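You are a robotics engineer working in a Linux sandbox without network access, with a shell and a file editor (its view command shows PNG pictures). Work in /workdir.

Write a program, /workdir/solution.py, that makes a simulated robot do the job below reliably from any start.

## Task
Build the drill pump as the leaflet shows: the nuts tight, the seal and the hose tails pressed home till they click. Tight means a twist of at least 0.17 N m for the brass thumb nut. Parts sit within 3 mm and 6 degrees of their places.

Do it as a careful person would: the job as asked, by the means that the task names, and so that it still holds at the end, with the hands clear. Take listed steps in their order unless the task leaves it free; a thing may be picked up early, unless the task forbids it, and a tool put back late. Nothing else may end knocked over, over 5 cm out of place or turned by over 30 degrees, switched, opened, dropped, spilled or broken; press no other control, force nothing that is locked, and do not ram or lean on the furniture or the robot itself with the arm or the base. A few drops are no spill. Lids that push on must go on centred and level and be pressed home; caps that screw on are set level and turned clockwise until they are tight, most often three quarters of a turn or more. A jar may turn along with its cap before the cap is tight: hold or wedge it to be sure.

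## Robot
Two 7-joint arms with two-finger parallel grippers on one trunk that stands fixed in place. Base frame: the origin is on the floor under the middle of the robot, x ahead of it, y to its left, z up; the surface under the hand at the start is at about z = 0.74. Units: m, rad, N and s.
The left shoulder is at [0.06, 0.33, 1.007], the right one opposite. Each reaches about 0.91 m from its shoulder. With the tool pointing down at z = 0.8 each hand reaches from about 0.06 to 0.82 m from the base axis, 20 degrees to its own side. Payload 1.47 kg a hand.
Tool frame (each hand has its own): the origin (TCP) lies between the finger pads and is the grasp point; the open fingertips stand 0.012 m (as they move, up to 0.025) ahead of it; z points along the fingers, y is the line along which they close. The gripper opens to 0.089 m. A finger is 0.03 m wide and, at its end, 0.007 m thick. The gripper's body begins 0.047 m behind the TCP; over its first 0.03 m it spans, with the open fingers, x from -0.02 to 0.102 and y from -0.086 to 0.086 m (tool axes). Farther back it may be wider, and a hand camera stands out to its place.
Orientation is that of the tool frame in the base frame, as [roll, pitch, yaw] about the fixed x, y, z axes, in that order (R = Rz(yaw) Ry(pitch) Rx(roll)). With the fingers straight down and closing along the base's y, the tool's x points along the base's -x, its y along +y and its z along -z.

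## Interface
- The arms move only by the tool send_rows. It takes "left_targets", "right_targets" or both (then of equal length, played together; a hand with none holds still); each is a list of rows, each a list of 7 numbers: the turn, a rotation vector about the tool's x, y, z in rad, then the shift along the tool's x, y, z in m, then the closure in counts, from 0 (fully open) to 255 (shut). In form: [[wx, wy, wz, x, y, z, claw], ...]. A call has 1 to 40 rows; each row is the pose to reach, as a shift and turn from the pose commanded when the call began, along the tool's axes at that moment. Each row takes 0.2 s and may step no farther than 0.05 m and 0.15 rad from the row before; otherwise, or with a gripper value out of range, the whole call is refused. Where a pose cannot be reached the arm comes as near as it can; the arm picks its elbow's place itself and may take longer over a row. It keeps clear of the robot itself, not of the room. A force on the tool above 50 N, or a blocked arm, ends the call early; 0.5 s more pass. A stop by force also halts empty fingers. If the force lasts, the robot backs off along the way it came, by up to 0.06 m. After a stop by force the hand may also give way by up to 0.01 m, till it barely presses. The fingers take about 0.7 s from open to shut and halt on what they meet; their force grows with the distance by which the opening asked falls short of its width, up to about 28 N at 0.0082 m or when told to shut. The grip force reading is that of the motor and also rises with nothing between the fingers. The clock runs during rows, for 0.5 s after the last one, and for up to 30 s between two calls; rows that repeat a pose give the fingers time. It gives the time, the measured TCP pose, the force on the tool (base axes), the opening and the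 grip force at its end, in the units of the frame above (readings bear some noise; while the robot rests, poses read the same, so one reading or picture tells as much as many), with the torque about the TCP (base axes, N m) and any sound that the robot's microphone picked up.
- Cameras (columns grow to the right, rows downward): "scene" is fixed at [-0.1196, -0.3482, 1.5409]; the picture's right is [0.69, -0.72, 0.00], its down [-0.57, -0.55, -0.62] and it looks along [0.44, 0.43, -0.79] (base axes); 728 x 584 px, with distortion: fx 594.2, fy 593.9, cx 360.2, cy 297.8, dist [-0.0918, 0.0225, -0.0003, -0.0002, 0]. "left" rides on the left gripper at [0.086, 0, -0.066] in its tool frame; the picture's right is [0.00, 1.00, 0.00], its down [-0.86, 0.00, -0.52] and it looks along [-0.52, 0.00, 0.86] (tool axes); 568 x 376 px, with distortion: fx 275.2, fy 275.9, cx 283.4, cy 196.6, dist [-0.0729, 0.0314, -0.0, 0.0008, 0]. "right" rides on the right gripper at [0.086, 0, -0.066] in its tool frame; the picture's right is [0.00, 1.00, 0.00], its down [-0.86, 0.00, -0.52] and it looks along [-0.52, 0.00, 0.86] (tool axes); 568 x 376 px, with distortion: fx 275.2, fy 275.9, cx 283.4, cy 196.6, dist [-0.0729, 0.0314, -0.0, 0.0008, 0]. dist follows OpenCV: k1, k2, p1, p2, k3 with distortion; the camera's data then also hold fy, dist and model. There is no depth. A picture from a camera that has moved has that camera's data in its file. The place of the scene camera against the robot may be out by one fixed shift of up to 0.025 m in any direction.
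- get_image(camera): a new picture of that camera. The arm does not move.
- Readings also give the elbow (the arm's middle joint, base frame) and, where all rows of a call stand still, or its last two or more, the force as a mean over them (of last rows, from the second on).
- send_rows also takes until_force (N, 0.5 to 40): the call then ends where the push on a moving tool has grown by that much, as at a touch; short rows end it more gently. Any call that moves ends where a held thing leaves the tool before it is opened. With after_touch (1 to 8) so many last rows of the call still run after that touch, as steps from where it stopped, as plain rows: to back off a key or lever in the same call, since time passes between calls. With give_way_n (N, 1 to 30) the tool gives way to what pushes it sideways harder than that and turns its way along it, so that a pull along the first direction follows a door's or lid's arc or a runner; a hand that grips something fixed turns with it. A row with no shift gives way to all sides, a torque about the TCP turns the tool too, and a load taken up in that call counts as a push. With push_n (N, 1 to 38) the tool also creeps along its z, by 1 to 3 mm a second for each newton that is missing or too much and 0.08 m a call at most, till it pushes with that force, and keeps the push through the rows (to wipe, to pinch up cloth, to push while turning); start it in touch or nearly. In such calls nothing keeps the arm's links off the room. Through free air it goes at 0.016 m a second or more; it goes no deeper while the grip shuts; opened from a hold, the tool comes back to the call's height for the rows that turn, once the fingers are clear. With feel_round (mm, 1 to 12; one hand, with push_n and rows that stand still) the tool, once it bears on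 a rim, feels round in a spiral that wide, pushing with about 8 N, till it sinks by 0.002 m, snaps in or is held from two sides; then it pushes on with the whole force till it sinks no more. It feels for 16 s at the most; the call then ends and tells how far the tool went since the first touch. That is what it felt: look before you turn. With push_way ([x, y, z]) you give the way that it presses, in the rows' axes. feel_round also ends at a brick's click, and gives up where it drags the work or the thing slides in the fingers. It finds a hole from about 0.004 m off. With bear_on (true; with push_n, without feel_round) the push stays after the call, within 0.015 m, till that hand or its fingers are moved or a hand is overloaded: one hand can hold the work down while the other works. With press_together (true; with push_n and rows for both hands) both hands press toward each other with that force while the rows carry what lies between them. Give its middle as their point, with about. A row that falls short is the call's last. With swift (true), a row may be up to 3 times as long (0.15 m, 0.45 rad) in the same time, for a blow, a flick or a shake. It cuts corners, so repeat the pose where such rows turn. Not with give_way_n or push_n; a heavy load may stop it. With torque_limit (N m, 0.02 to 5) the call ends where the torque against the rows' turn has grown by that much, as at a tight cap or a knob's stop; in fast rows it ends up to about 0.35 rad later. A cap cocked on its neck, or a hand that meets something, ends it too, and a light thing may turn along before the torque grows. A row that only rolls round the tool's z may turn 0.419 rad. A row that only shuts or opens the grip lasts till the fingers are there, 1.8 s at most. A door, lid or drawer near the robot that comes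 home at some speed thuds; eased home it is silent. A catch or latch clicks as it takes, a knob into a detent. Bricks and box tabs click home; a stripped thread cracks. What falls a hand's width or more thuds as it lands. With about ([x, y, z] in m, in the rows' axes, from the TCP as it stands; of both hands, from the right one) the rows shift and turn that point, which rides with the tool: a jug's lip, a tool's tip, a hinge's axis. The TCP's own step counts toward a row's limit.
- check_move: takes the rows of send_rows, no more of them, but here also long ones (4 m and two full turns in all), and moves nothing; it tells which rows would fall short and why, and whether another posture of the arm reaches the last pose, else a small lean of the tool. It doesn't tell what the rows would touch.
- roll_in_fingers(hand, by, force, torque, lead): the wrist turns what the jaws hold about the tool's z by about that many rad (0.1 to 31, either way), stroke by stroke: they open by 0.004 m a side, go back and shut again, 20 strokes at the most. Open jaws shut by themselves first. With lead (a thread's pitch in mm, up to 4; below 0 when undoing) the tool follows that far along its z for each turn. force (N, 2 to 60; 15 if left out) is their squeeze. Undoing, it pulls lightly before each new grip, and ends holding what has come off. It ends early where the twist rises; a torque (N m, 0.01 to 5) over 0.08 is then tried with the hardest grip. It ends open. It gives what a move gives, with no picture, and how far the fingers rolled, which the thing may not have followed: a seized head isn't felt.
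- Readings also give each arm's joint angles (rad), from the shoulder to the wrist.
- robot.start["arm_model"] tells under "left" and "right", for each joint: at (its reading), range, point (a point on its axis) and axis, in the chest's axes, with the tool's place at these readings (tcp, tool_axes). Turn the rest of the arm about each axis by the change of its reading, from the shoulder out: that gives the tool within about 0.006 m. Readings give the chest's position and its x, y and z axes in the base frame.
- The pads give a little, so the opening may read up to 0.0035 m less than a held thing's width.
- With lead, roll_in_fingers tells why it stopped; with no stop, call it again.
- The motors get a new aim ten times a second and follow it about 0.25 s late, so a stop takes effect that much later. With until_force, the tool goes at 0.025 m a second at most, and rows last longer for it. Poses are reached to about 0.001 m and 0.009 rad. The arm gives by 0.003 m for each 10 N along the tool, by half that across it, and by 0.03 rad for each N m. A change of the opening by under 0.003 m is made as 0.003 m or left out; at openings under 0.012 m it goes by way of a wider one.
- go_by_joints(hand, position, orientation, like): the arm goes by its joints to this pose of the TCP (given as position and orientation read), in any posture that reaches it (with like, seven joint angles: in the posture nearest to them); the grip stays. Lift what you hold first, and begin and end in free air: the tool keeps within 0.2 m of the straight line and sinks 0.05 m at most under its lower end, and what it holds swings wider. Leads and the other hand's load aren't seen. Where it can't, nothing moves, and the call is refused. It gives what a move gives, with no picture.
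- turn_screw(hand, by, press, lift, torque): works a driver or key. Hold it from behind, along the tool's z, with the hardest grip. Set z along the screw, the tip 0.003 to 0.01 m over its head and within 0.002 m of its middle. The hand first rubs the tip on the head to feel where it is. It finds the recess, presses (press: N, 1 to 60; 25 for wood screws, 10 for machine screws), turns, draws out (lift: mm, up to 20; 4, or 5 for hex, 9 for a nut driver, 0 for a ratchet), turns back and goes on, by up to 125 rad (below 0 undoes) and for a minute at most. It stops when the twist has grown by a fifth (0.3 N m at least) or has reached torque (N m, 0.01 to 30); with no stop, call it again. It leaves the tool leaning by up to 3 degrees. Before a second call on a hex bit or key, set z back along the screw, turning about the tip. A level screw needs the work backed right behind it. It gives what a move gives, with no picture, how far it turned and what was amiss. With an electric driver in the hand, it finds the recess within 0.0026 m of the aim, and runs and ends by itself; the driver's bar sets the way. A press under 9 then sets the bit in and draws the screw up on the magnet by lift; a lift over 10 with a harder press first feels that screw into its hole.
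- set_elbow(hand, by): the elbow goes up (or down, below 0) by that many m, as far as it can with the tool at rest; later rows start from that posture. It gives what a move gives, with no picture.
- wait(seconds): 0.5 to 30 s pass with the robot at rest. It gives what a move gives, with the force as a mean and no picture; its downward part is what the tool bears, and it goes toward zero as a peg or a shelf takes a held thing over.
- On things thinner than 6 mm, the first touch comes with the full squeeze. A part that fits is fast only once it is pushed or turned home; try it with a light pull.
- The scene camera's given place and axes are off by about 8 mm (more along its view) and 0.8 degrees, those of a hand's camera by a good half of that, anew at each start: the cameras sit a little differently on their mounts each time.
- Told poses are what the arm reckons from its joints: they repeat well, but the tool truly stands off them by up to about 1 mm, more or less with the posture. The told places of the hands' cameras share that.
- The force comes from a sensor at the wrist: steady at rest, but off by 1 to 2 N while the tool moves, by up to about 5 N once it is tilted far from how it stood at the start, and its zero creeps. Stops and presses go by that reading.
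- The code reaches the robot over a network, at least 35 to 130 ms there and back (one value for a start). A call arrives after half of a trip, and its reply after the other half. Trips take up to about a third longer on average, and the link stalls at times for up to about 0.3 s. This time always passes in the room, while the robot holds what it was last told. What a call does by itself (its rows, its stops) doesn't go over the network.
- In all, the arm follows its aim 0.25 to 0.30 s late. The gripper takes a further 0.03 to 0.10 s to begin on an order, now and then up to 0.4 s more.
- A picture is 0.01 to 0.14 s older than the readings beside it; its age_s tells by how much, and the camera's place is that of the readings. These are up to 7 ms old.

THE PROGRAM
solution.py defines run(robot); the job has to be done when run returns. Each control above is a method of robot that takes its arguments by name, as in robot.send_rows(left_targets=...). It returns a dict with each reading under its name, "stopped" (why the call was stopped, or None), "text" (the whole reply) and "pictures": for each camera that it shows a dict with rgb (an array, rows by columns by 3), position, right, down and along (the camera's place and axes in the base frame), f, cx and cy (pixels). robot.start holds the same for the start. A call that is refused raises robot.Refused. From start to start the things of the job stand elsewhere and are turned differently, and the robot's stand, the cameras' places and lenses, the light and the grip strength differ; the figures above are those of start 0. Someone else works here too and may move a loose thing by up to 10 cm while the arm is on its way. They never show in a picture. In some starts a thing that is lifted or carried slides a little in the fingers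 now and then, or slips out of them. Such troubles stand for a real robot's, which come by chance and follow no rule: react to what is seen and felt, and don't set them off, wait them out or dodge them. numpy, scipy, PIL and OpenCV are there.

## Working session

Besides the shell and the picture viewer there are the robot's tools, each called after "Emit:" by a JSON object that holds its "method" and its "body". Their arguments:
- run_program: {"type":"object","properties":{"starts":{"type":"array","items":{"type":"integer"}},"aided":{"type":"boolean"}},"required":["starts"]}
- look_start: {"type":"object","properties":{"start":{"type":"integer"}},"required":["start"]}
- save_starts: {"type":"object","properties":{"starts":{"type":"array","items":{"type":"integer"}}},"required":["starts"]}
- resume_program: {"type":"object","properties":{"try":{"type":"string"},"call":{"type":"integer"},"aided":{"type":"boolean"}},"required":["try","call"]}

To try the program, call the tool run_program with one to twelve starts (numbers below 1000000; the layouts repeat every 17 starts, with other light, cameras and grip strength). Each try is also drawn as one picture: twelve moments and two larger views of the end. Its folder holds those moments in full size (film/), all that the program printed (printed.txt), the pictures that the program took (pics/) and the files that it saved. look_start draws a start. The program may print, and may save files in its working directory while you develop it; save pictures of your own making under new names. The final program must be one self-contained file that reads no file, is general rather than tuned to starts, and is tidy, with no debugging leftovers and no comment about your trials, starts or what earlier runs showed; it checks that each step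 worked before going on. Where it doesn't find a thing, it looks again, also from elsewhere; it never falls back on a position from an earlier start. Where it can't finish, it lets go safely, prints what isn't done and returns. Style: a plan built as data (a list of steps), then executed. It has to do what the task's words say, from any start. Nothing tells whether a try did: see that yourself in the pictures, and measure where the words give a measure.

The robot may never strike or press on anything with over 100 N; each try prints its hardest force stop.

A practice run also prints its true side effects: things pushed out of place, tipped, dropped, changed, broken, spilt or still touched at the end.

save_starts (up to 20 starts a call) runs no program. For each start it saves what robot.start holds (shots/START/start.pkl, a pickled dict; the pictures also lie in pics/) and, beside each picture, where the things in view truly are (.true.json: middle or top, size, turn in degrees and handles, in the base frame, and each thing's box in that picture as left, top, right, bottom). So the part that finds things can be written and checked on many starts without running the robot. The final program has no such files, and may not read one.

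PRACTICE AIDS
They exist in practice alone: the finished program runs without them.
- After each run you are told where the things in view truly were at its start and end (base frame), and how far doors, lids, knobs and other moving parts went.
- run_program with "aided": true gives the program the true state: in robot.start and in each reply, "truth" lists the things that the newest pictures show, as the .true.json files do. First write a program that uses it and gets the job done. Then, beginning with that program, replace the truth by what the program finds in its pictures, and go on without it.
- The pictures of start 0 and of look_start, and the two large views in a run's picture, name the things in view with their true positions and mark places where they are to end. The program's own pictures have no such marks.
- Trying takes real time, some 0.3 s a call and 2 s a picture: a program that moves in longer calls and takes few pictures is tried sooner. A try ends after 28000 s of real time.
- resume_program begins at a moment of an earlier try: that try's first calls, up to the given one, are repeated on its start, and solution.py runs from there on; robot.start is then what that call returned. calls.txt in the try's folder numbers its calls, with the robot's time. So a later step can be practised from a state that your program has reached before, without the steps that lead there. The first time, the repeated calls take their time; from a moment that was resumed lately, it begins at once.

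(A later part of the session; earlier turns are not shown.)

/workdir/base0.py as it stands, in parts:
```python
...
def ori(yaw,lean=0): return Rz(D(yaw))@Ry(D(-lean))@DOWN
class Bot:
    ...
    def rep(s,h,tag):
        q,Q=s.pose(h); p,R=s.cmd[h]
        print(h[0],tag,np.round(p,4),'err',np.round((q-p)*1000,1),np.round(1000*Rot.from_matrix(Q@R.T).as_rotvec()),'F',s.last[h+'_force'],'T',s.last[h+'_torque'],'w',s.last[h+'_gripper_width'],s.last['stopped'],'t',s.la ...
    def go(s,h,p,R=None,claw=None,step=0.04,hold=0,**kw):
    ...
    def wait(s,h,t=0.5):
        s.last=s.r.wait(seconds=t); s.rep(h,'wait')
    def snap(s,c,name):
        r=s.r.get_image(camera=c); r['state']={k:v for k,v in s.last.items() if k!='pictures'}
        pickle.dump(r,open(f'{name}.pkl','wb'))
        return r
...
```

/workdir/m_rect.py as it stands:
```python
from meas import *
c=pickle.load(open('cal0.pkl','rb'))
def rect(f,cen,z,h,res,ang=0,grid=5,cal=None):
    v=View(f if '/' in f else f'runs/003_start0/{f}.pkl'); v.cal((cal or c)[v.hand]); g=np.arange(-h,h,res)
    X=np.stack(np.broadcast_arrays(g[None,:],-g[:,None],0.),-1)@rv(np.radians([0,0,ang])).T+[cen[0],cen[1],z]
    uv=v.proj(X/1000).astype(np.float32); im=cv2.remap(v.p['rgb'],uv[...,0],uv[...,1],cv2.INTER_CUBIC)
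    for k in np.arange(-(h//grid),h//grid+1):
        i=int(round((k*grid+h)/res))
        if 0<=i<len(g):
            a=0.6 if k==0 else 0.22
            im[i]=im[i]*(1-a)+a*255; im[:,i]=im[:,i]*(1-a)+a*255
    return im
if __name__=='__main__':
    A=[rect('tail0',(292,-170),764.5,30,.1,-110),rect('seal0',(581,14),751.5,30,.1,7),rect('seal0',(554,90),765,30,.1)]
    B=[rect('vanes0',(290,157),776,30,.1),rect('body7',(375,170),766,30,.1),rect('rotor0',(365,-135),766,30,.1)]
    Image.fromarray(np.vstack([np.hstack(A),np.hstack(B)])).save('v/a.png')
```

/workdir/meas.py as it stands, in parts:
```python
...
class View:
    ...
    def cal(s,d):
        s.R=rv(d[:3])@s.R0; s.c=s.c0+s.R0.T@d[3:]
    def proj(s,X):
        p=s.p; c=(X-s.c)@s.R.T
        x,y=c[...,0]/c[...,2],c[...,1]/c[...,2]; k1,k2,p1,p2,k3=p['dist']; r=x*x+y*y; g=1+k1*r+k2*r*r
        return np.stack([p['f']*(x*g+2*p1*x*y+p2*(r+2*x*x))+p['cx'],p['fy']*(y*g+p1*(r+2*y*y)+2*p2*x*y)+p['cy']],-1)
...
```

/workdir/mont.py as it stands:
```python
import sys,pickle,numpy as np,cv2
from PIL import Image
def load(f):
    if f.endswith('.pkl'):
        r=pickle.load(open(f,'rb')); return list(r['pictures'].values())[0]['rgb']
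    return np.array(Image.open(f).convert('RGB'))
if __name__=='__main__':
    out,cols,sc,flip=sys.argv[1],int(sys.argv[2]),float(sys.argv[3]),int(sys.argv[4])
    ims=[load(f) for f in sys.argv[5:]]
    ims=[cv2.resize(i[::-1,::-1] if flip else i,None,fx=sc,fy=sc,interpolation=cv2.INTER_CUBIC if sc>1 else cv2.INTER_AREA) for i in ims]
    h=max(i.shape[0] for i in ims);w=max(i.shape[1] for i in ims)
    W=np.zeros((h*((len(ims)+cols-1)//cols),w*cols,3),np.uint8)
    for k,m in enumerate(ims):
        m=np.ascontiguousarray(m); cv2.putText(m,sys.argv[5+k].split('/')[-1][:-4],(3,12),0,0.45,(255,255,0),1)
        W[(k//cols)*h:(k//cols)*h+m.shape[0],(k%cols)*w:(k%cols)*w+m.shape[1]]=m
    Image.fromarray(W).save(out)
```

View /workdir/v/a.png

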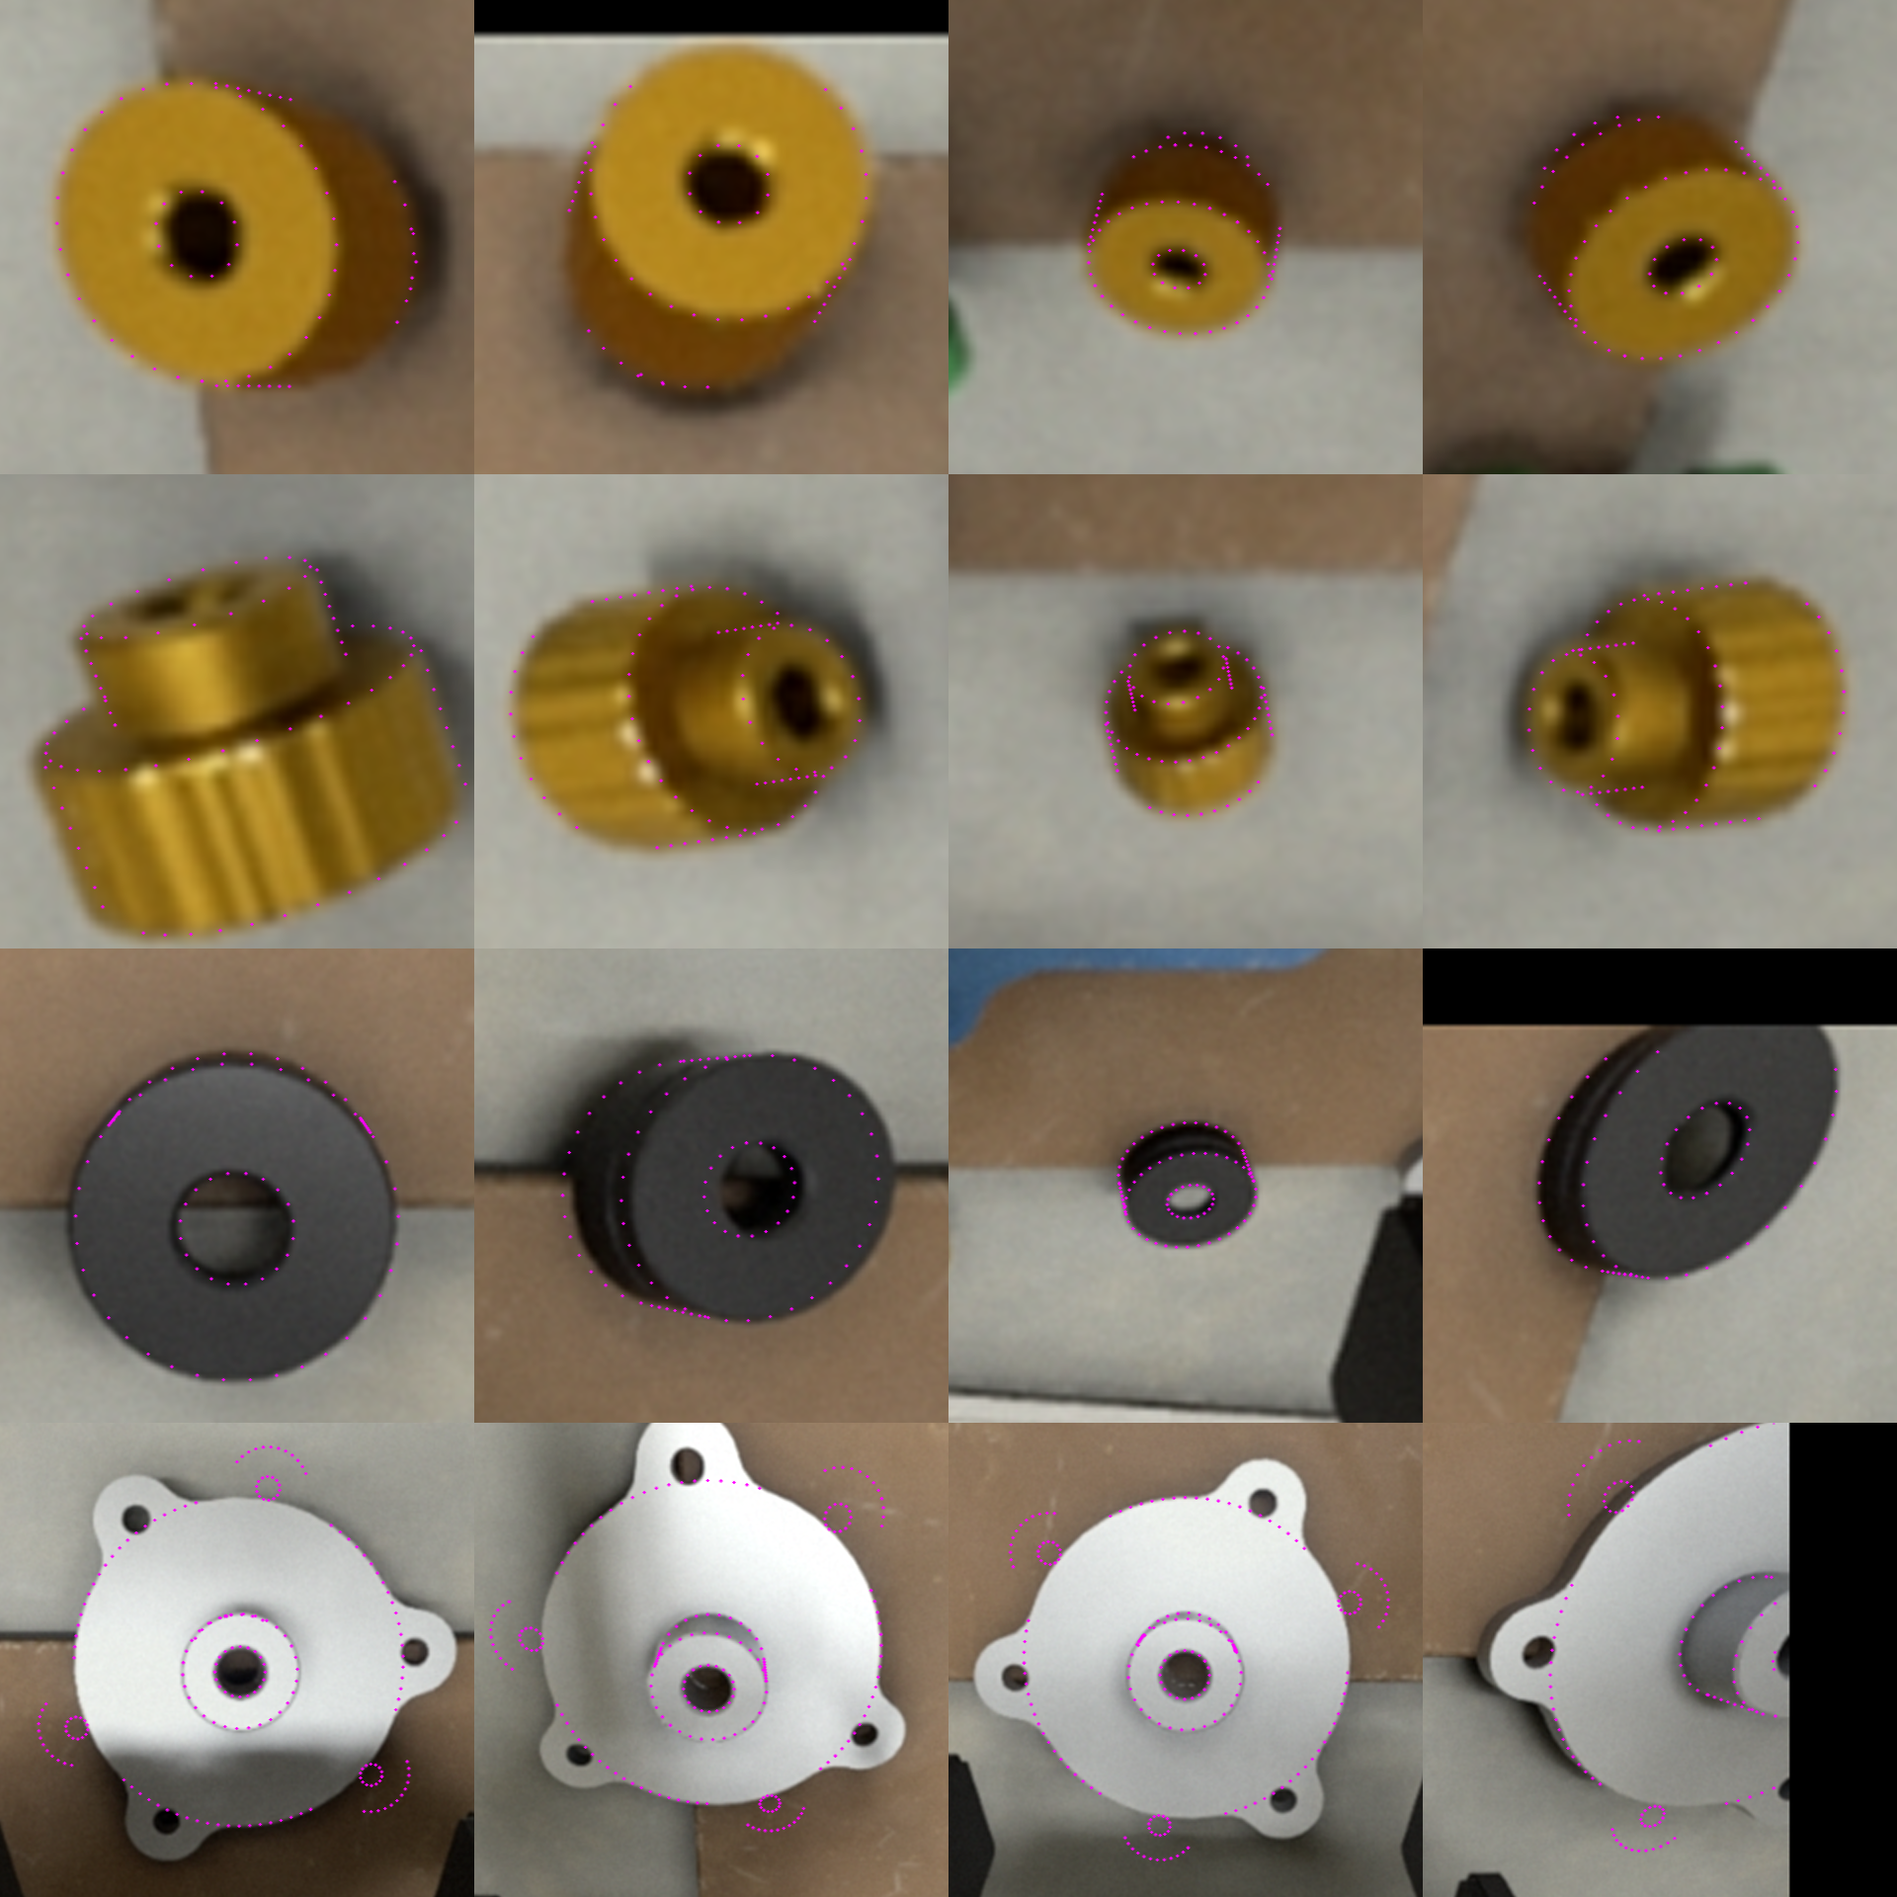

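```bash
cd /workdir
cat > kin0.py <<'E'
def spin(axis, angles):
    k = np.array([[0, -axis[2], axis[1]], [axis[2], 0, -axis[0]], [-axis[1], axis[0], 0]])
    return np.eye(3) + np.sin(angles)[:, None, None] * k + (1 - np.cos(angles))[:, None, None] * (k @ k)
class Kin:
    def __init__(s, start, hand):
        m = start['arm_model'][hand]; o = np.array(start['chest position'])
        s.at = np.array(m['at']); s.lim = np.array(m['range']); s.pt = np.array(m['point']) + o
        s.ax = np.array(m['axis']); s.ax /= np.linalg.norm(s.ax, axis=1)[:, None]
        s.tcp = np.array(m['tcp']) + o; s.R = Rot.from_matrix(np.array(m['tool_axes']).T).as_matrix()
    def fk(s, q):
        n = len(q); R = np.tile(np.eye(3), (n, 1, 1)); t = np.zeros((n, 3)); P = []; A = []
        for j in range(7):
            p = R @ s.pt[j] + t; P.append(p); A.append(R @ s.ax[j])
            R = R @ spin(s.ax[j], q[:, j] - s.at[j]); t = p - R @ s.pt[j]
        return R @ s.tcp + t, R @ s.R, np.stack(P, 1), np.stack(A, 1)
    def ik(s, p, R, q, it=60):
        q = q.copy(); lo, hi = s.lim[:, 0] + .12, s.lim[:, 1] - .12
        for i in range(it):
            x, X, P, A = s.fk(q)
            e = np.c_[p - x, 0.3 * Rot.from_matrix(R @ X.transpose(0, 2, 1)).as_rotvec()]
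            J = np.concatenate([np.cross(A, x[:, None] - P), 0.3 * A], 2).transpose(0, 2, 1)
            J[:, :, 2] = 0
            d = (J.transpose(0, 2, 1) @ np.linalg.solve(J @ J.transpose(0, 2, 1) + 1e-4 * np.eye(6), e[..., None]))[..., 0]
            q = np.clip(q + d * np.minimum(1, .4 / (abs(d).max(1, keepdims=True) + 1e-9)), lo, hi)
        return q, np.linalg.norm(e, axis=1)
    def best(s, p, R, j3=0.):
        seeds = np.array([[j1, .1, j3, 2.1, 0, 1, j7] for j1 in (0., 1.) for j7 in (-2, 0, 2)])
        q, e = s.ik(np.array(p), R, seeds); c = e * 1000 + abs(q[:, 4]) + abs(q[:, 0]); i = c.argmin()
        return q[i], e[i]
E
cat base0.py kin0.py > solution.py; cat >> solution.py <<'E'
def run(robot):
    b=Bot(robot); t0=time.time(); K={h:Kin(robot.start,h) for h in ('left','right')}
    def jgo(h,p,R,j3=0.):
        q,e=K[h].best(p,R,j3); print('  ik',np.round(q,2),round(e,4))
        try: b.last=robot.go_by_joints(hand=h,position=list(map(float,p)),orientation=Rot.from_matrix(R).as_euler('xyz').tolist(),like=q.tolist())
        except robot.Refused as x: print('REFUSED',x); return
        b.cmd[h]=(np.array(p,float),R); b.rep(h,'jgo')
    def cam(target,dist,R):
        return np.array(target)-dist*R@np.array([-0.5166,0,0.8562])-R@np.array([0.0864,0,-0.0664]),R
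    jgo('right',[0.4,-0.2,1.1],ori(-90))
    jgo('left',[0.45,0.1,0.95],ori(90))
    jgo('right',*cam([0.45,0.1,0.98],0.26,ori(90,55)))
    b.snap('right','g0')
    b.go('left',[0.45,0.1,0.95],claw=180,hold=4); b.snap('right','g1'); b.snap('left','g1l')
    jgo('left',[0.45,0.1,0.95],ori(180)); b.snap('right','g2')
    jgo('left',[0.45,0.1,0.95],ori(270)); b.snap('right','g3')
    for c in (255,240,230,220,200,150,100,50,0):
        b.go('left',[0.45,0.1,0.95],claw=c); print(c,b.last['left_gripper_force'])
    b.snap('right','g4')
    jgo('right',[0.3,-0.4,1.1],ori(-90))
    jgo('left',[0.42,0.02,0.9],ori(180))
    b.wait('left')
    p=np.array([0.42,0.02,0.9])
    for d in ([.3,0,0],[.3,0,0],[.3,0,0],[.3,0,0],[-.3,0,0],[-.3,0,0],[-.3,0,0],[0,.3,0],[0,.3,0],[0,.3,0],[0,-.3,0],[0,-.3,0],[0,-.3,0],[0,0,-20],[0,0,-5],[0,0,-5],[0,0,-5],[0,0,5],[0,0,30]):
        p=p+np.array(d)/1000; b.go('left',p)
    for k in range(4): b.wait('left',1)
    b.go('left',[0.33,0.08,0.82],claw=255)
    b.go('left',[0.33,0.08,0.76],until_force=4); print(b.last['text']); b.wait('left')
    b.go('left',[0.33,0.08,0.80],claw=0)
    b.go('left',[0.33,0.06,0.80],ori(90))
    b.go('left',[0.33,0.06,0.75],until_force=4); b.wait('left')
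    b.last=robot.send_rows(left_targets=[[0,0,0,0,0,0,0]]*3); b.rep('left','still')
    b.last=robot.send_rows(left_targets=[[0,0,0,0,0,-0.02,0]]); b.rep('left','up20')
    print(robot.check_move(left_targets=[[0,0,0,0,0,-0.1,0],[0,0,0,0,-0.7,-0.1,0]]))
    print('real',time.time()-t0)
E
```

```text
(no output)
```

Emit:
{"method": "run_program", "body": {"starts": [0]}}

```text
start 0: the program ran to its end; ended at 74 s after 57 calls; force stops 0; side effects: none; picture: runs/004_start0/film.png
truly, at the start (base frame, m): pump rotor middle [0.277, -0.025, 0.791], turned 117.0 degrees; pump vane middle [0.29, 0.27, 0.764], turned 0.0 degrees; pump vane middle [0.29, 0.225, 0.764], turned 0.0 degrees; pump vane middle [0.29, 0.18, 0.764], turned 0.0 degrees; pump vane middle [0.29, 0.135, 0.764], turned 0.0 degrees; pump gasket middle [0.477, -0.185, 0.763], turned -90.0 degrees; pump cover middle [0.541, 0.209, 0.763], turned 65.0 degrees; brass thumb nut middle [0.54, -0.031, 0.761], turned 85.0 degrees; brass thumb nut middle [0.581, 0.014, 0.751], turned 97.0 degrees; brass thumb nut middle [0.209, -0.246, 0.751], turned 98.0 degrees; shaft seal middle [0.554, 0.09, 0.758], turned 69.0 degrees; hose tail middle [0.541, -0.075, 0.764], turned 17.0 degrees; hose tail middle [0.298, -0.172, 0.764], turned -110.0 degrees; pump body middle [0.426, 0.02, 0.784], turned -90.0 degrees; pump parts board middle [0.39, 0.02, 0.753], turned -90.0 degrees; chalk reel middle [0.495, -0.366, 0.794], turned -78.0 degrees
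truly, at the end (base frame, m): pump rotor middle [0.277, -0.025, 0.791], turned 117.0 degrees; pump vane middle [0.29, 0.27, 0.764], turned 0.0 degrees; pump vane middle [0.29, 0.225, 0.764], turned 0.0 degrees; pump vane middle [0.29, 0.18, 0.764], turned 0.0 degrees; pump vane middle [0.29, 0.135, 0.764], turned 0.0 degrees; pump cover middle [0.541, 0.209, 0.763], turned 65.0 degrees; brass thumb nut middle [0.54, -0.031, 0.761], turned 85.0 degrees; brass thumb nut middle [0.581, 0.014, 0.751], turned 97.0 degrees; shaft seal middle [0.554, 0.09, 0.758], turned 69.0 degrees; pump parts board middle [0.39, 0.02, 0.753], turned -90.0 degrees; pump body middle [0.426, 0.02, 0.784], turned -90.0 degrees; earplug box middle [0.375, -0.365, 0.791], turned -98.0 degrees; folded blue work t-shirt middle [0.404, -0.449, 0.769], turned -89.0 degrees; chalk reel middle [0.495, -0.366, 0.794], turned -78.0 degrees; folded blue work t-shirt middle [0.421, -0.444, 0.749], turned -91.0 degrees; blue work t-shirt middle [0.449, 0.457, 0.79], its own corners (two of the hem, then the upper outer ends) [[0.406, 0.358, 0.746], [0.424, 0.39, 0.745], [0.489, 0.36, 0.774], [0.474, 0.36, 0.748]], the middle of its top edge [0.47, 0.516, 0.822], 12% lying open
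ht_position: [0.2999, -0.4003, 1.1001]
right_orientation: [3.141, 0.0, 1.571]
right_force: [0.0, 0.6, 0.1]
right_torque: [-0.09, 0.01, 0.0]
right_gripper_width: 0.0888
right_gripper_force: 0.1
right_joint angles: [-0.291, -0.764, 0.003, 2.292, 0.003, 1.614, -1.859]
right_elbow: [-0.0979, -0.282, 1.2549]
left joints allow a turn about the tool's z of: [3.84, -2.269]
chest position: [-0.0001, 0.0001, 1.0069]
chest axes: [[1.0, 0.0, 0.0], [0.0, 1.0, 0.0], [0.0, 0.0, 1.0]]
stopped in row 2 (left hand): the force on the tool changed by as much as was asked; the commanded pose now lies on the row's line, as far along as the tool got
l wait [0.3299 0.0805 0.7763] err [ 0.  -0.2  0. ] [0. 2. 0.] F [-0.2, 0.5, 0.3] T [-0.04, -0.01, 0.01] w 0.0 None t 63.6 [ 0.59  0.06  0.15  2.62 -0.02  0.46  0.76] []
l go [0.33 0.08 0.8 ] err [ 0.2 -0.1  0.2] [-2. -2. -0.] F [0.0, 0.4, -0.1] T [-0.07, 0.01, 0.0] w 0.0884 None t 65.1 [ 0.59 -0.01  0.16  2.61  0.    0.54  0.74] []
l go [0.33 0.06 0.8 ] err [ 0.3 -0.1  0. ] [ 2.  2. -0.] F [-0.2, 0.6, 0.0] T [-0.08, -0.02, 0.0] w 0.0884 None t 68.4 [ 0.58  0.03  0.2   2.56 -0.01  0.55 -0.78] []
l go [0.33 0.06 0.75] err [ 0.6 -0.5 26.3] [-2. -6.  4.] F [-1.1, 0.9, 1.4] T [-0.07, -0.15, 0.03] w 0.0884 stopped in row 2 (left hand): the force on the tool changed by as much as was asked; the commanded pose now lies on the row's line, as far along as the tool got t 70.4 [ 0.58  0.1   0.2   2.57 -0.05  0.47 -0.74] ["stopped in row 2 (left hand): the force on the tool changed by as much as was asked; the commanded pose now lies on the row's line, as far along as the tool got"]
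l wait [0.3306 0.0595 0.7763] err [0.  0.  0.2] [-0.  2. -0.] F [-0.6, 0.7, 0.4] T [-0.06, -0.07, 0.02] w 0.0884 None t 71.5 [ 0.58  0.1   0.2   2.57 -0.05  0.47 -0.74] []
l still [0.3306 0.0595 0.7763] err [0.  0.  0.2] [-0.  2. -0.] F [-0.7, 0.8, 0.4] T [-0.08, -0.07, 0.02] w 0.0884 None t 72.8 [ 0.58  0.1   0.2   2.57 -0.05  0.47 -0.74] []
l up20 [0.3306 0.0595 0.7763] err [-0.6  0.5 20.9] [-0.  4. -0.] F [-0.3, 0.5, 0.1] T [-0.07, -0.04, 0.0] w 0.0884 None t 73.7 [ 0.58  0.04  0.21  2.57 -0.02  0.54 -0.77] []
{'stopped': None, 'text': 'left hand would fall short: row 2 (row 2: the arm is stretched; short by 0.312 m and 0.0 rad; no clear posture reaches the last pose from here)', 'left hand would fall short': 'row 2 (row 2: the arm is stretched; short by 0.312 m and 0.0 rad; no clear posture reaches the last pose from here)', 'pictures': {}}
real 44.22932505607605
```

```bash
cd /workdir; sed 's/  */ /g; s/T \[[^]]*\]//; s/None//' runs/004_start0/printed.txt | cut -c1-170 | head -62; R=runs/004_start0;python3 mont.py v/a.png 3 1.15 1 $R/{g0,g1,g2,g3,g4,g1l}.pkl
```

```text
 ik [ 0.36 -0.38 0. 2.03 0. 1.49 -1.21] 0.0
r jgo [ 0.4 -0.2 1.1] err [-0.3 -0.1 -0.6] [ 0. 1. -5.] F [0.2, 0.0, 0.2]  w 0.0888  t 2.2 [ 0.37 -0.38 -0. 2.04 0. 1.48 -1.2 ] []
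 ik [ 0.53 -0.04 0. 2.13 0. 1.05 -1.04] 0.0
l jgo [0.45 0.1 0.95] err [ 0.1 0.4 -0.6] [4. 2. 2.] F [-0.3, 0.1, -0.1]  w 0.0888  t 4.9 [ 0.63 -0.04 -0.09 2.13 -0. 1.05 -1.03] []
 ik [ 0.27 -0.19 0. 2.3 1.12 1.07 1.23] 0.0
r jgo [ 0.45 -0.0554 1.0303] err [ 0.3 0. -0.2] [ 3. -3. -3.] F [0.3, 0.4, -0.1]  w 0.0888  t 8.5 [ 0.23 -0.19 0.03 2.31 1.14 1.07 1.22] []
l go [0.45 0.1 0.95] err [ 0.3 -0.5 -0.1] [ 4. -0. -0.] F [-0.1, 0.3, -0.1]  w 0.0257  t 10.8 [ 0.63 -0.03 -0.09 2.13 -0. 1.05 -1.03] []
 ik [ 0.53 -0.04 0. 2.13 0. 1.05 0.53] 0.0
l jgo [0.45 0.1 0.95] err [ 0.3 -0.1 -0.2] [-0. 4. 0.] F [0.0, 0.1, 0.0]  w 0.0257  t 13.7 [ 0.58 -0.03 -0.05 2.13 0. 1.05 0.53] []
 ik [ 0.53 -0.04 0. 2.13 0. 1.05 2.1 ] 0.0
l jgo [0.45 0.1 0.95] err [-0.2 0.3 -0.2] [ 2. 4. -4.] F [0.0, 0.2, 0.0]  w 0.0257  t 16.4 [ 0.53 -0.04 0. 2.13 0. 1.05 2.1 ] []
l go [0.45 0.1 0.95] err [-0.2 0.3 -0.2] [ 2. 4. -4.] F [0.1, 0.1, 0.1]  w 0.0  t 17.6 [ 0.53 -0.04 0. 2.13 0. 1.05 2.1 ] []
255 22.7
l go [0.45 0.1 0.95] err [-0.2 0.3 -0.2] [ 2. 4. -4.] F [0.1, 0.1, -0.1]  w 0.0059  t 18.8 [ 0.53 -0.04 0. 2.13 0. 1.05 2.1 ] []
240 0.1
l go [0.45 0.1 0.95] err [-0.2 0.3 -0.2] [ 2. 4. -4.] F [0.1, 0.1, 0.1]  w 0.0079  t 20.2 [ 0.53 -0.04 0. 2.13 0. 1.05 2.1 ] []
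230 0.1
l go [0.45 0.1 0.95] err [-0.2 0.3 -0.2] [ 2. 4. -4.] F [0.1, 0.1, 0.1]  w 0.0119  t 21.3 [ 0.53 -0.04 0. 2.13 0. 1.05 2.1 ] []
220 0.0
l go [0.45 0.1 0.95] err [-0.2 0.3 -0.2] [ 2. 4. -4.] F [0.1, 0.1, 0.1]  w 0.0188  t 22.4 [ 0.53 -0.04 0. 2.13 0. 1.05 2.1 ] []
200 0.1
l go [0.45 0.1 0.95] err [-0.2 0.3 -0.2] [ 2. 4. -4.] F [0.1, 0.2, 0.1]  w 0.037  t 23.4 [ 0.53 -0.04 0. 2.13 0. 1.05 2.1 ] []
150 0.0
l go [0.45 0.1 0.95] err [-0.2 0.3 -0.2] [ 2. 4. -4.] F [0.1, 0.2, 0.0]  w 0.0541  t 24.5 [ 0.53 -0.04 0. 2.13 0. 1.05 2.1 ] []
100 0.1
l go [0.45 0.1 0.95] err [-0.2 0.3 -0.2] [ 2. 4. -4.] F [0.1, 0.2, 0.2]  w 0.0719  t 25.6 [ 0.53 -0.04 0. 2.13 0. 1.05 2.1 ] []
50 0.0
l go [0.45 0.1 0.95] err [-0.2 0.2 -0.2] [ 2. 4. -4.] F [0.2, 0.1, 0.1]  w 0.0888  t 26.9 [ 0.53 -0.04 0. 2.13 0. 1.05 2.1 ] []
0 0.0
 ik [-0.28 -0.76 0. 2.29 0. 1.61 -1.85] 0.0
r jgo [ 0.3 -0.4 1.1] err [-0.4 -0.6 0.2] [ 0. -1. 0.] F [0.1, 0.4, 0.0]  w 0.0888  t 31.4 [-0.29 -0.77 0. 2.29 0. 1.61 -1.86] []
 ik [0.71 0.1 0. 2.13 0. 0.92 0.71] 0.0
l jgo [0.42 0.02 0.9 ] err [-0.1 -0.3 0.1] [2. 4. 2.] F [0.0, 0.1, -0.1]  w 0.0888  t 33.8 [ 0.59 0.1 0.12 2.12 -0.01 0.92 0.72] []
l wait [0.42 0.02 0.9 ] err [0.1 0.1 0.3] [2. 4. 3.] F [0.0, 0.3, -0.1]  w 0.0888  t 34.9 [ 0.59 0.1 0.12 2.13 -0.01 0.92 0.72] []
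l go [0.4203 0.02 0.9 ] err [-0.2 0.1 0.3] [2. 4. 3.] F [0.0, 0.2, -0.1]  w 0.0888  t 35.8 [ 0.59 0.1 0.12 2.13 -0.01 0.92 0.72] []
l go [0.4206 0.02 0.9 ] err [-0.5 0. 0.3] [2. 4. 3.] F [0.0, 0.2, -0.1]  w 0.0888  t 36.7 [ 0.59 0.1 0.12 2.13 -0.01 0.92 0.72] []
l go [0.4209 0.02 0.9 ] err [0.8 0. 0.5] [2. 4. 3.] F [0.0, 0.1, -0.3]  w 0.0888  t 37.6 [ 0.59 0.1 0.12 2.12 -0.01 0.92 0.72] []
l go [0.4212 0.02 0.9 ] err [ 0.3 -0.1 0.4] [2. 4. 3.] F [0.0, 0.3, -0.2]  w 0.0888  t 38.5 [ 0.59 0.1 0.12 2.12 -0.01 0.92 0.72] []
l go [0.4209 0.02 0.9 ] err [ 0.6 -0.1 0.4] [2. 4. 3.] F [-0.2, 0.1, -0.3]  w 0.0888  t 39.4 [ 0.59 0.1 0.12 2.12 -0.01 0.92 0.72] []
l go [0.4206 0.02 0.9 ] err [ 0.9 -0.1 0.4] [2. 4. 3.] F [-0.1, 0.2, -0.3]  w 0.0888  t 40.2 [ 0.59 0.1 0.12 2.12 -0.01 0.92 0.72] []
l go [0.4203 0.02 0.9 ] err [-0.5 0. 0.5] [2. 4. 3.] F [0.0, 0.0, -0.2]  w 0.0888  t 41.1 [ 0.59 0.1 0.12 2.13 -0.01 0.92 0.72] []
l go [0.4203 0.0203 0.9 ] err [-0.3 -0.2 0.6] [2. 4. 3.] F [-0.1, 0.1, -0.1]  w 0.0888  t 42.0 [ 0.59 0.1 0.12 2.13 -0.01 0.92 0.72] []
l go [0.4203 0.0206 0.9 ] err [ 0.4 -0. 0.3] [2. 4. 3.] F [-0.2, 0.0, 0.0]  w 0.0888  t 42.9 [ 0.59 0.1 0.12 2.13 -0.01 0.92 0.72] []
l go [0.4203 0.0209 0.9 ] err [ 0.4 -0.4 0.2] [2. 4. 3.] F [-0.2, 0.1, -0.1]  w 0.0888  t 43.8 [ 0.59 0.1 0.12 2.13 -0.01 0.92 0.72] []
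l go [0.4203 0.0206 0.9 ] err [ 0.4 -0.1 0.2] [2. 4. 3.] F [-0.2, 0.1, 0.0]  w 0.0888  t 44.7 [ 0.59 0.1 0.12 2.13 -0.01 0.92 0.72] []
l go [0.4203 0.0203 0.9 ] err [0.4 0.2 0.2] [2. 4. 3.] F [-0.2, -0.1, 0.0]  w 0.0888  t 45.5 [ 0.59 0.1 0.12 2.13 -0.01 0.92 0.72] []
l go [0.4203 0.02 0.9 ] err [-0.7 0. 0.3] [2. 4. 3.] F [0.0, 0.1, -0.2]  w 0.0888  t 46.4 [ 0.59 0.1 0.12 2.13 -0.01 0.92 0.72] []
l go [0.4203 0.02 0.88 ] err [-0.4 0.1 -0.1] [2. 4. 3.] F [0.0, 0.1, 0.0]  w 0.0888  t 47.3 [ 0.59 0.13 0.12 2.15 -0.02 0.87 0.73] []
l go [0.4203 0.02 0.875 ] err [-0.5 0.1 -0.3] [2. 4. 3.] F [-0.1, 0.4, 0.1]  w 0.0888  t 48.2 [ 0.59 0.14 0.12 2.16 -0.02 0.85 0.73] []
l go [0.4203 0.02 0.87 ] err [-0.3 0. -0.4] [2. 4. 3.] F [-0.1, 0.3, 0.0]  w 0.0888  t 49.1 [ 0.59 0.15 0.12 2.16 -0.02 0.84 0.73] []
l go [0.4203 0.02 0.865 ] err [-0.4 0.1 0.3] [2. 4. 3.] F [-0.2, -0.1, -0.1]  w 0.0888  t 50.0 [ 0.59 0.15 0.12 2.17 -0.02 0.83 0.73] []
l go [0.4203 0.02 0.87 ] err [ 0.1 -0.3 0.5] [1. 4. 3.] F [-0.1, 0.2, 0.1]  w 0.0888  t 50.9 [ 0.59 0.14 0.12 2.16 -0.02 0.84 0.73] []
l go [0.4203 0.02 0.9 ] err [-0.9 0.5 -0.4] [2. 4. 3.] F [-0.1, 0.4, -0.1]  w 0.0888  t 51.7 [ 0.59 0.1 0.13 2.13 -0.01 0.92 0.72] []
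l wait [0.4203 0.02 0.9 ] err [-0.2 -0.4 0.5] [2. 4. 3.] F [0.0, 0.2, -0.1]  w 0.0888  t 53.4 [ 0.59 0.1 0.13 2.12 -0.01 0.92 0.72] []
l wait [0.4203 0.02 0.9 ] err [-0.2 -0.4 0.5] [2. 4. 3.] F [-0.2, 0.2, -0.2]  w 0.0888  t 55.0 [ 0.59 0.1 0.13 2.12 -0.01 0.92 0.72] []
l wait [0.4203 0.02 0.9 ] err [-0.2 -0.4 0.5] [2. 4. 3.] F [-0.2, 0.2, -0.1]  w 0.0888  t 56.6 [ 0.59 0.1 0.13 2.12 -0.01 0.92 0.72] []
l wait [0.4203 0.02 0.9 ] err [-0.2 -0.4 0.5] [2. 4. 3.] F [-0.1, 0.2, -0.1]  w 0.0888  t 58.2 [ 0.59 0.1 0.13 2.12 -0.01 0.92 0.72] []
l go [0.33 0.08 0.82] err [-0.9 0.5 0.3] [-1. 0. -5.] F [-0.3, 0.3, -0.3]  w 0.0  t 59.7 [ 0.6 -0.07 0.15 2.6 0.02 0.61 0.73] []
l go [0.33 0.08 0.76] err [-0.1 0.5 16.3] [ 0. -0. -4.] F [-0.2, 0.4, 0.2]  w 0.0 stopped in row 2 (left hand): the force on the tool changed by as much as was asked; the
time_s: 62.5
left_position: [0.3299, 0.0805, 0.7763]
left_orientation: [3.142, 0.0, -0.004]
```

View /workdir/v/a.png

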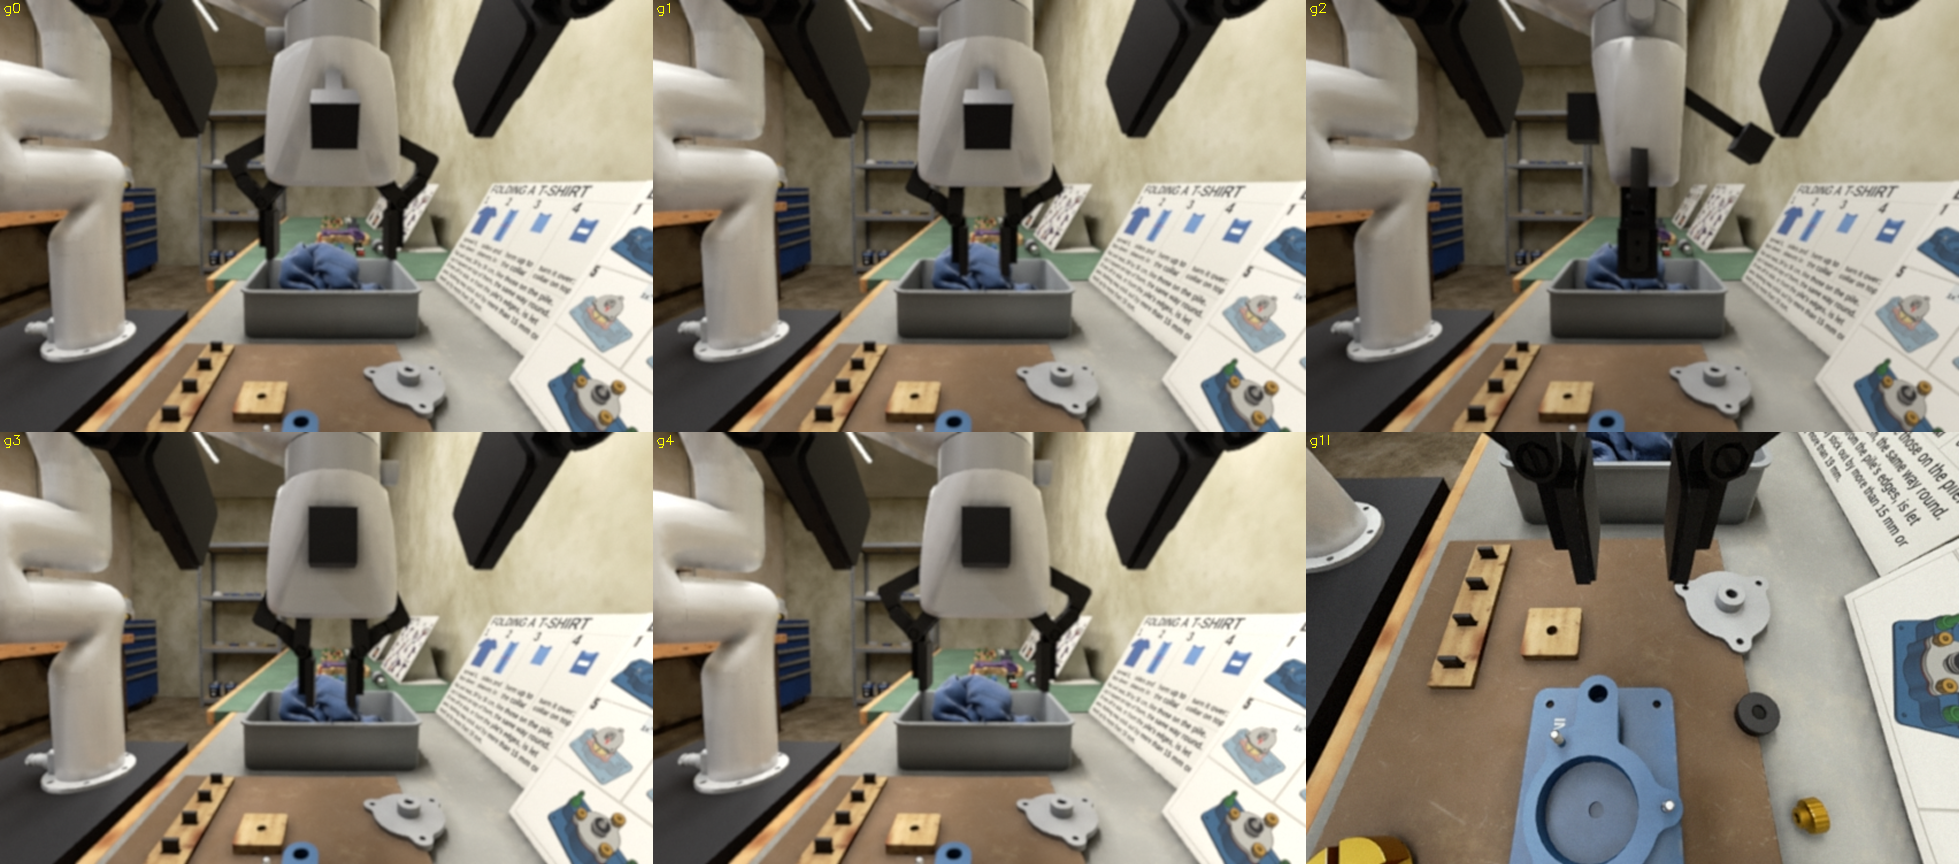

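```bash
cd /workdir; cat > t.py <<'E'
from meas import *
c=pickle.load(open('cal0.pkl','rb'))
def rect(f,off,w=130,res=.3,top=190):
    v=View(f'runs/004_start0/{f}.pkl'); v.cal(c['right']*0.5); p=np.array(v.st['left_position'])*1000
    gx=np.arange(-w,w,res); gz=np.arange(top,-40,-res)
    X=np.stack(np.broadcast_arrays(gx[None,:],off,gz[:,None]),-1)+p
    uv=v.proj(X/1000).astype(np.float32); im=cv2.remap(v.p['rgb'],uv[...,0],uv[...,1],cv2.INTER_CUBIC); im=(255*(im/255.)**0.55).astype(np.uint8)
    for k in range(-200,201,10):
        a=0.7 if k==0 else .4 if k%50==0 else 0.18
        i=int(round((k+w)/res)); j=int(round((top-k)/res))
        if 0<=i<len(gx): im[:,i]=im[:,i]*(1-a)+a*np.array([255,0,0])
        if 0<=j<len(gz): im[j]=im[j]*(1-a)+a*np.array([255,0,0])
    return im
Image.fromarray(np.vstack([np.hstack([rect('g3',-8),rect('g4',-8)]),np.hstack([rect('g2',-15),rect('g1',-8)])])).save('v/a.png')
E
python3 t.py
```

```text
(no output)
```

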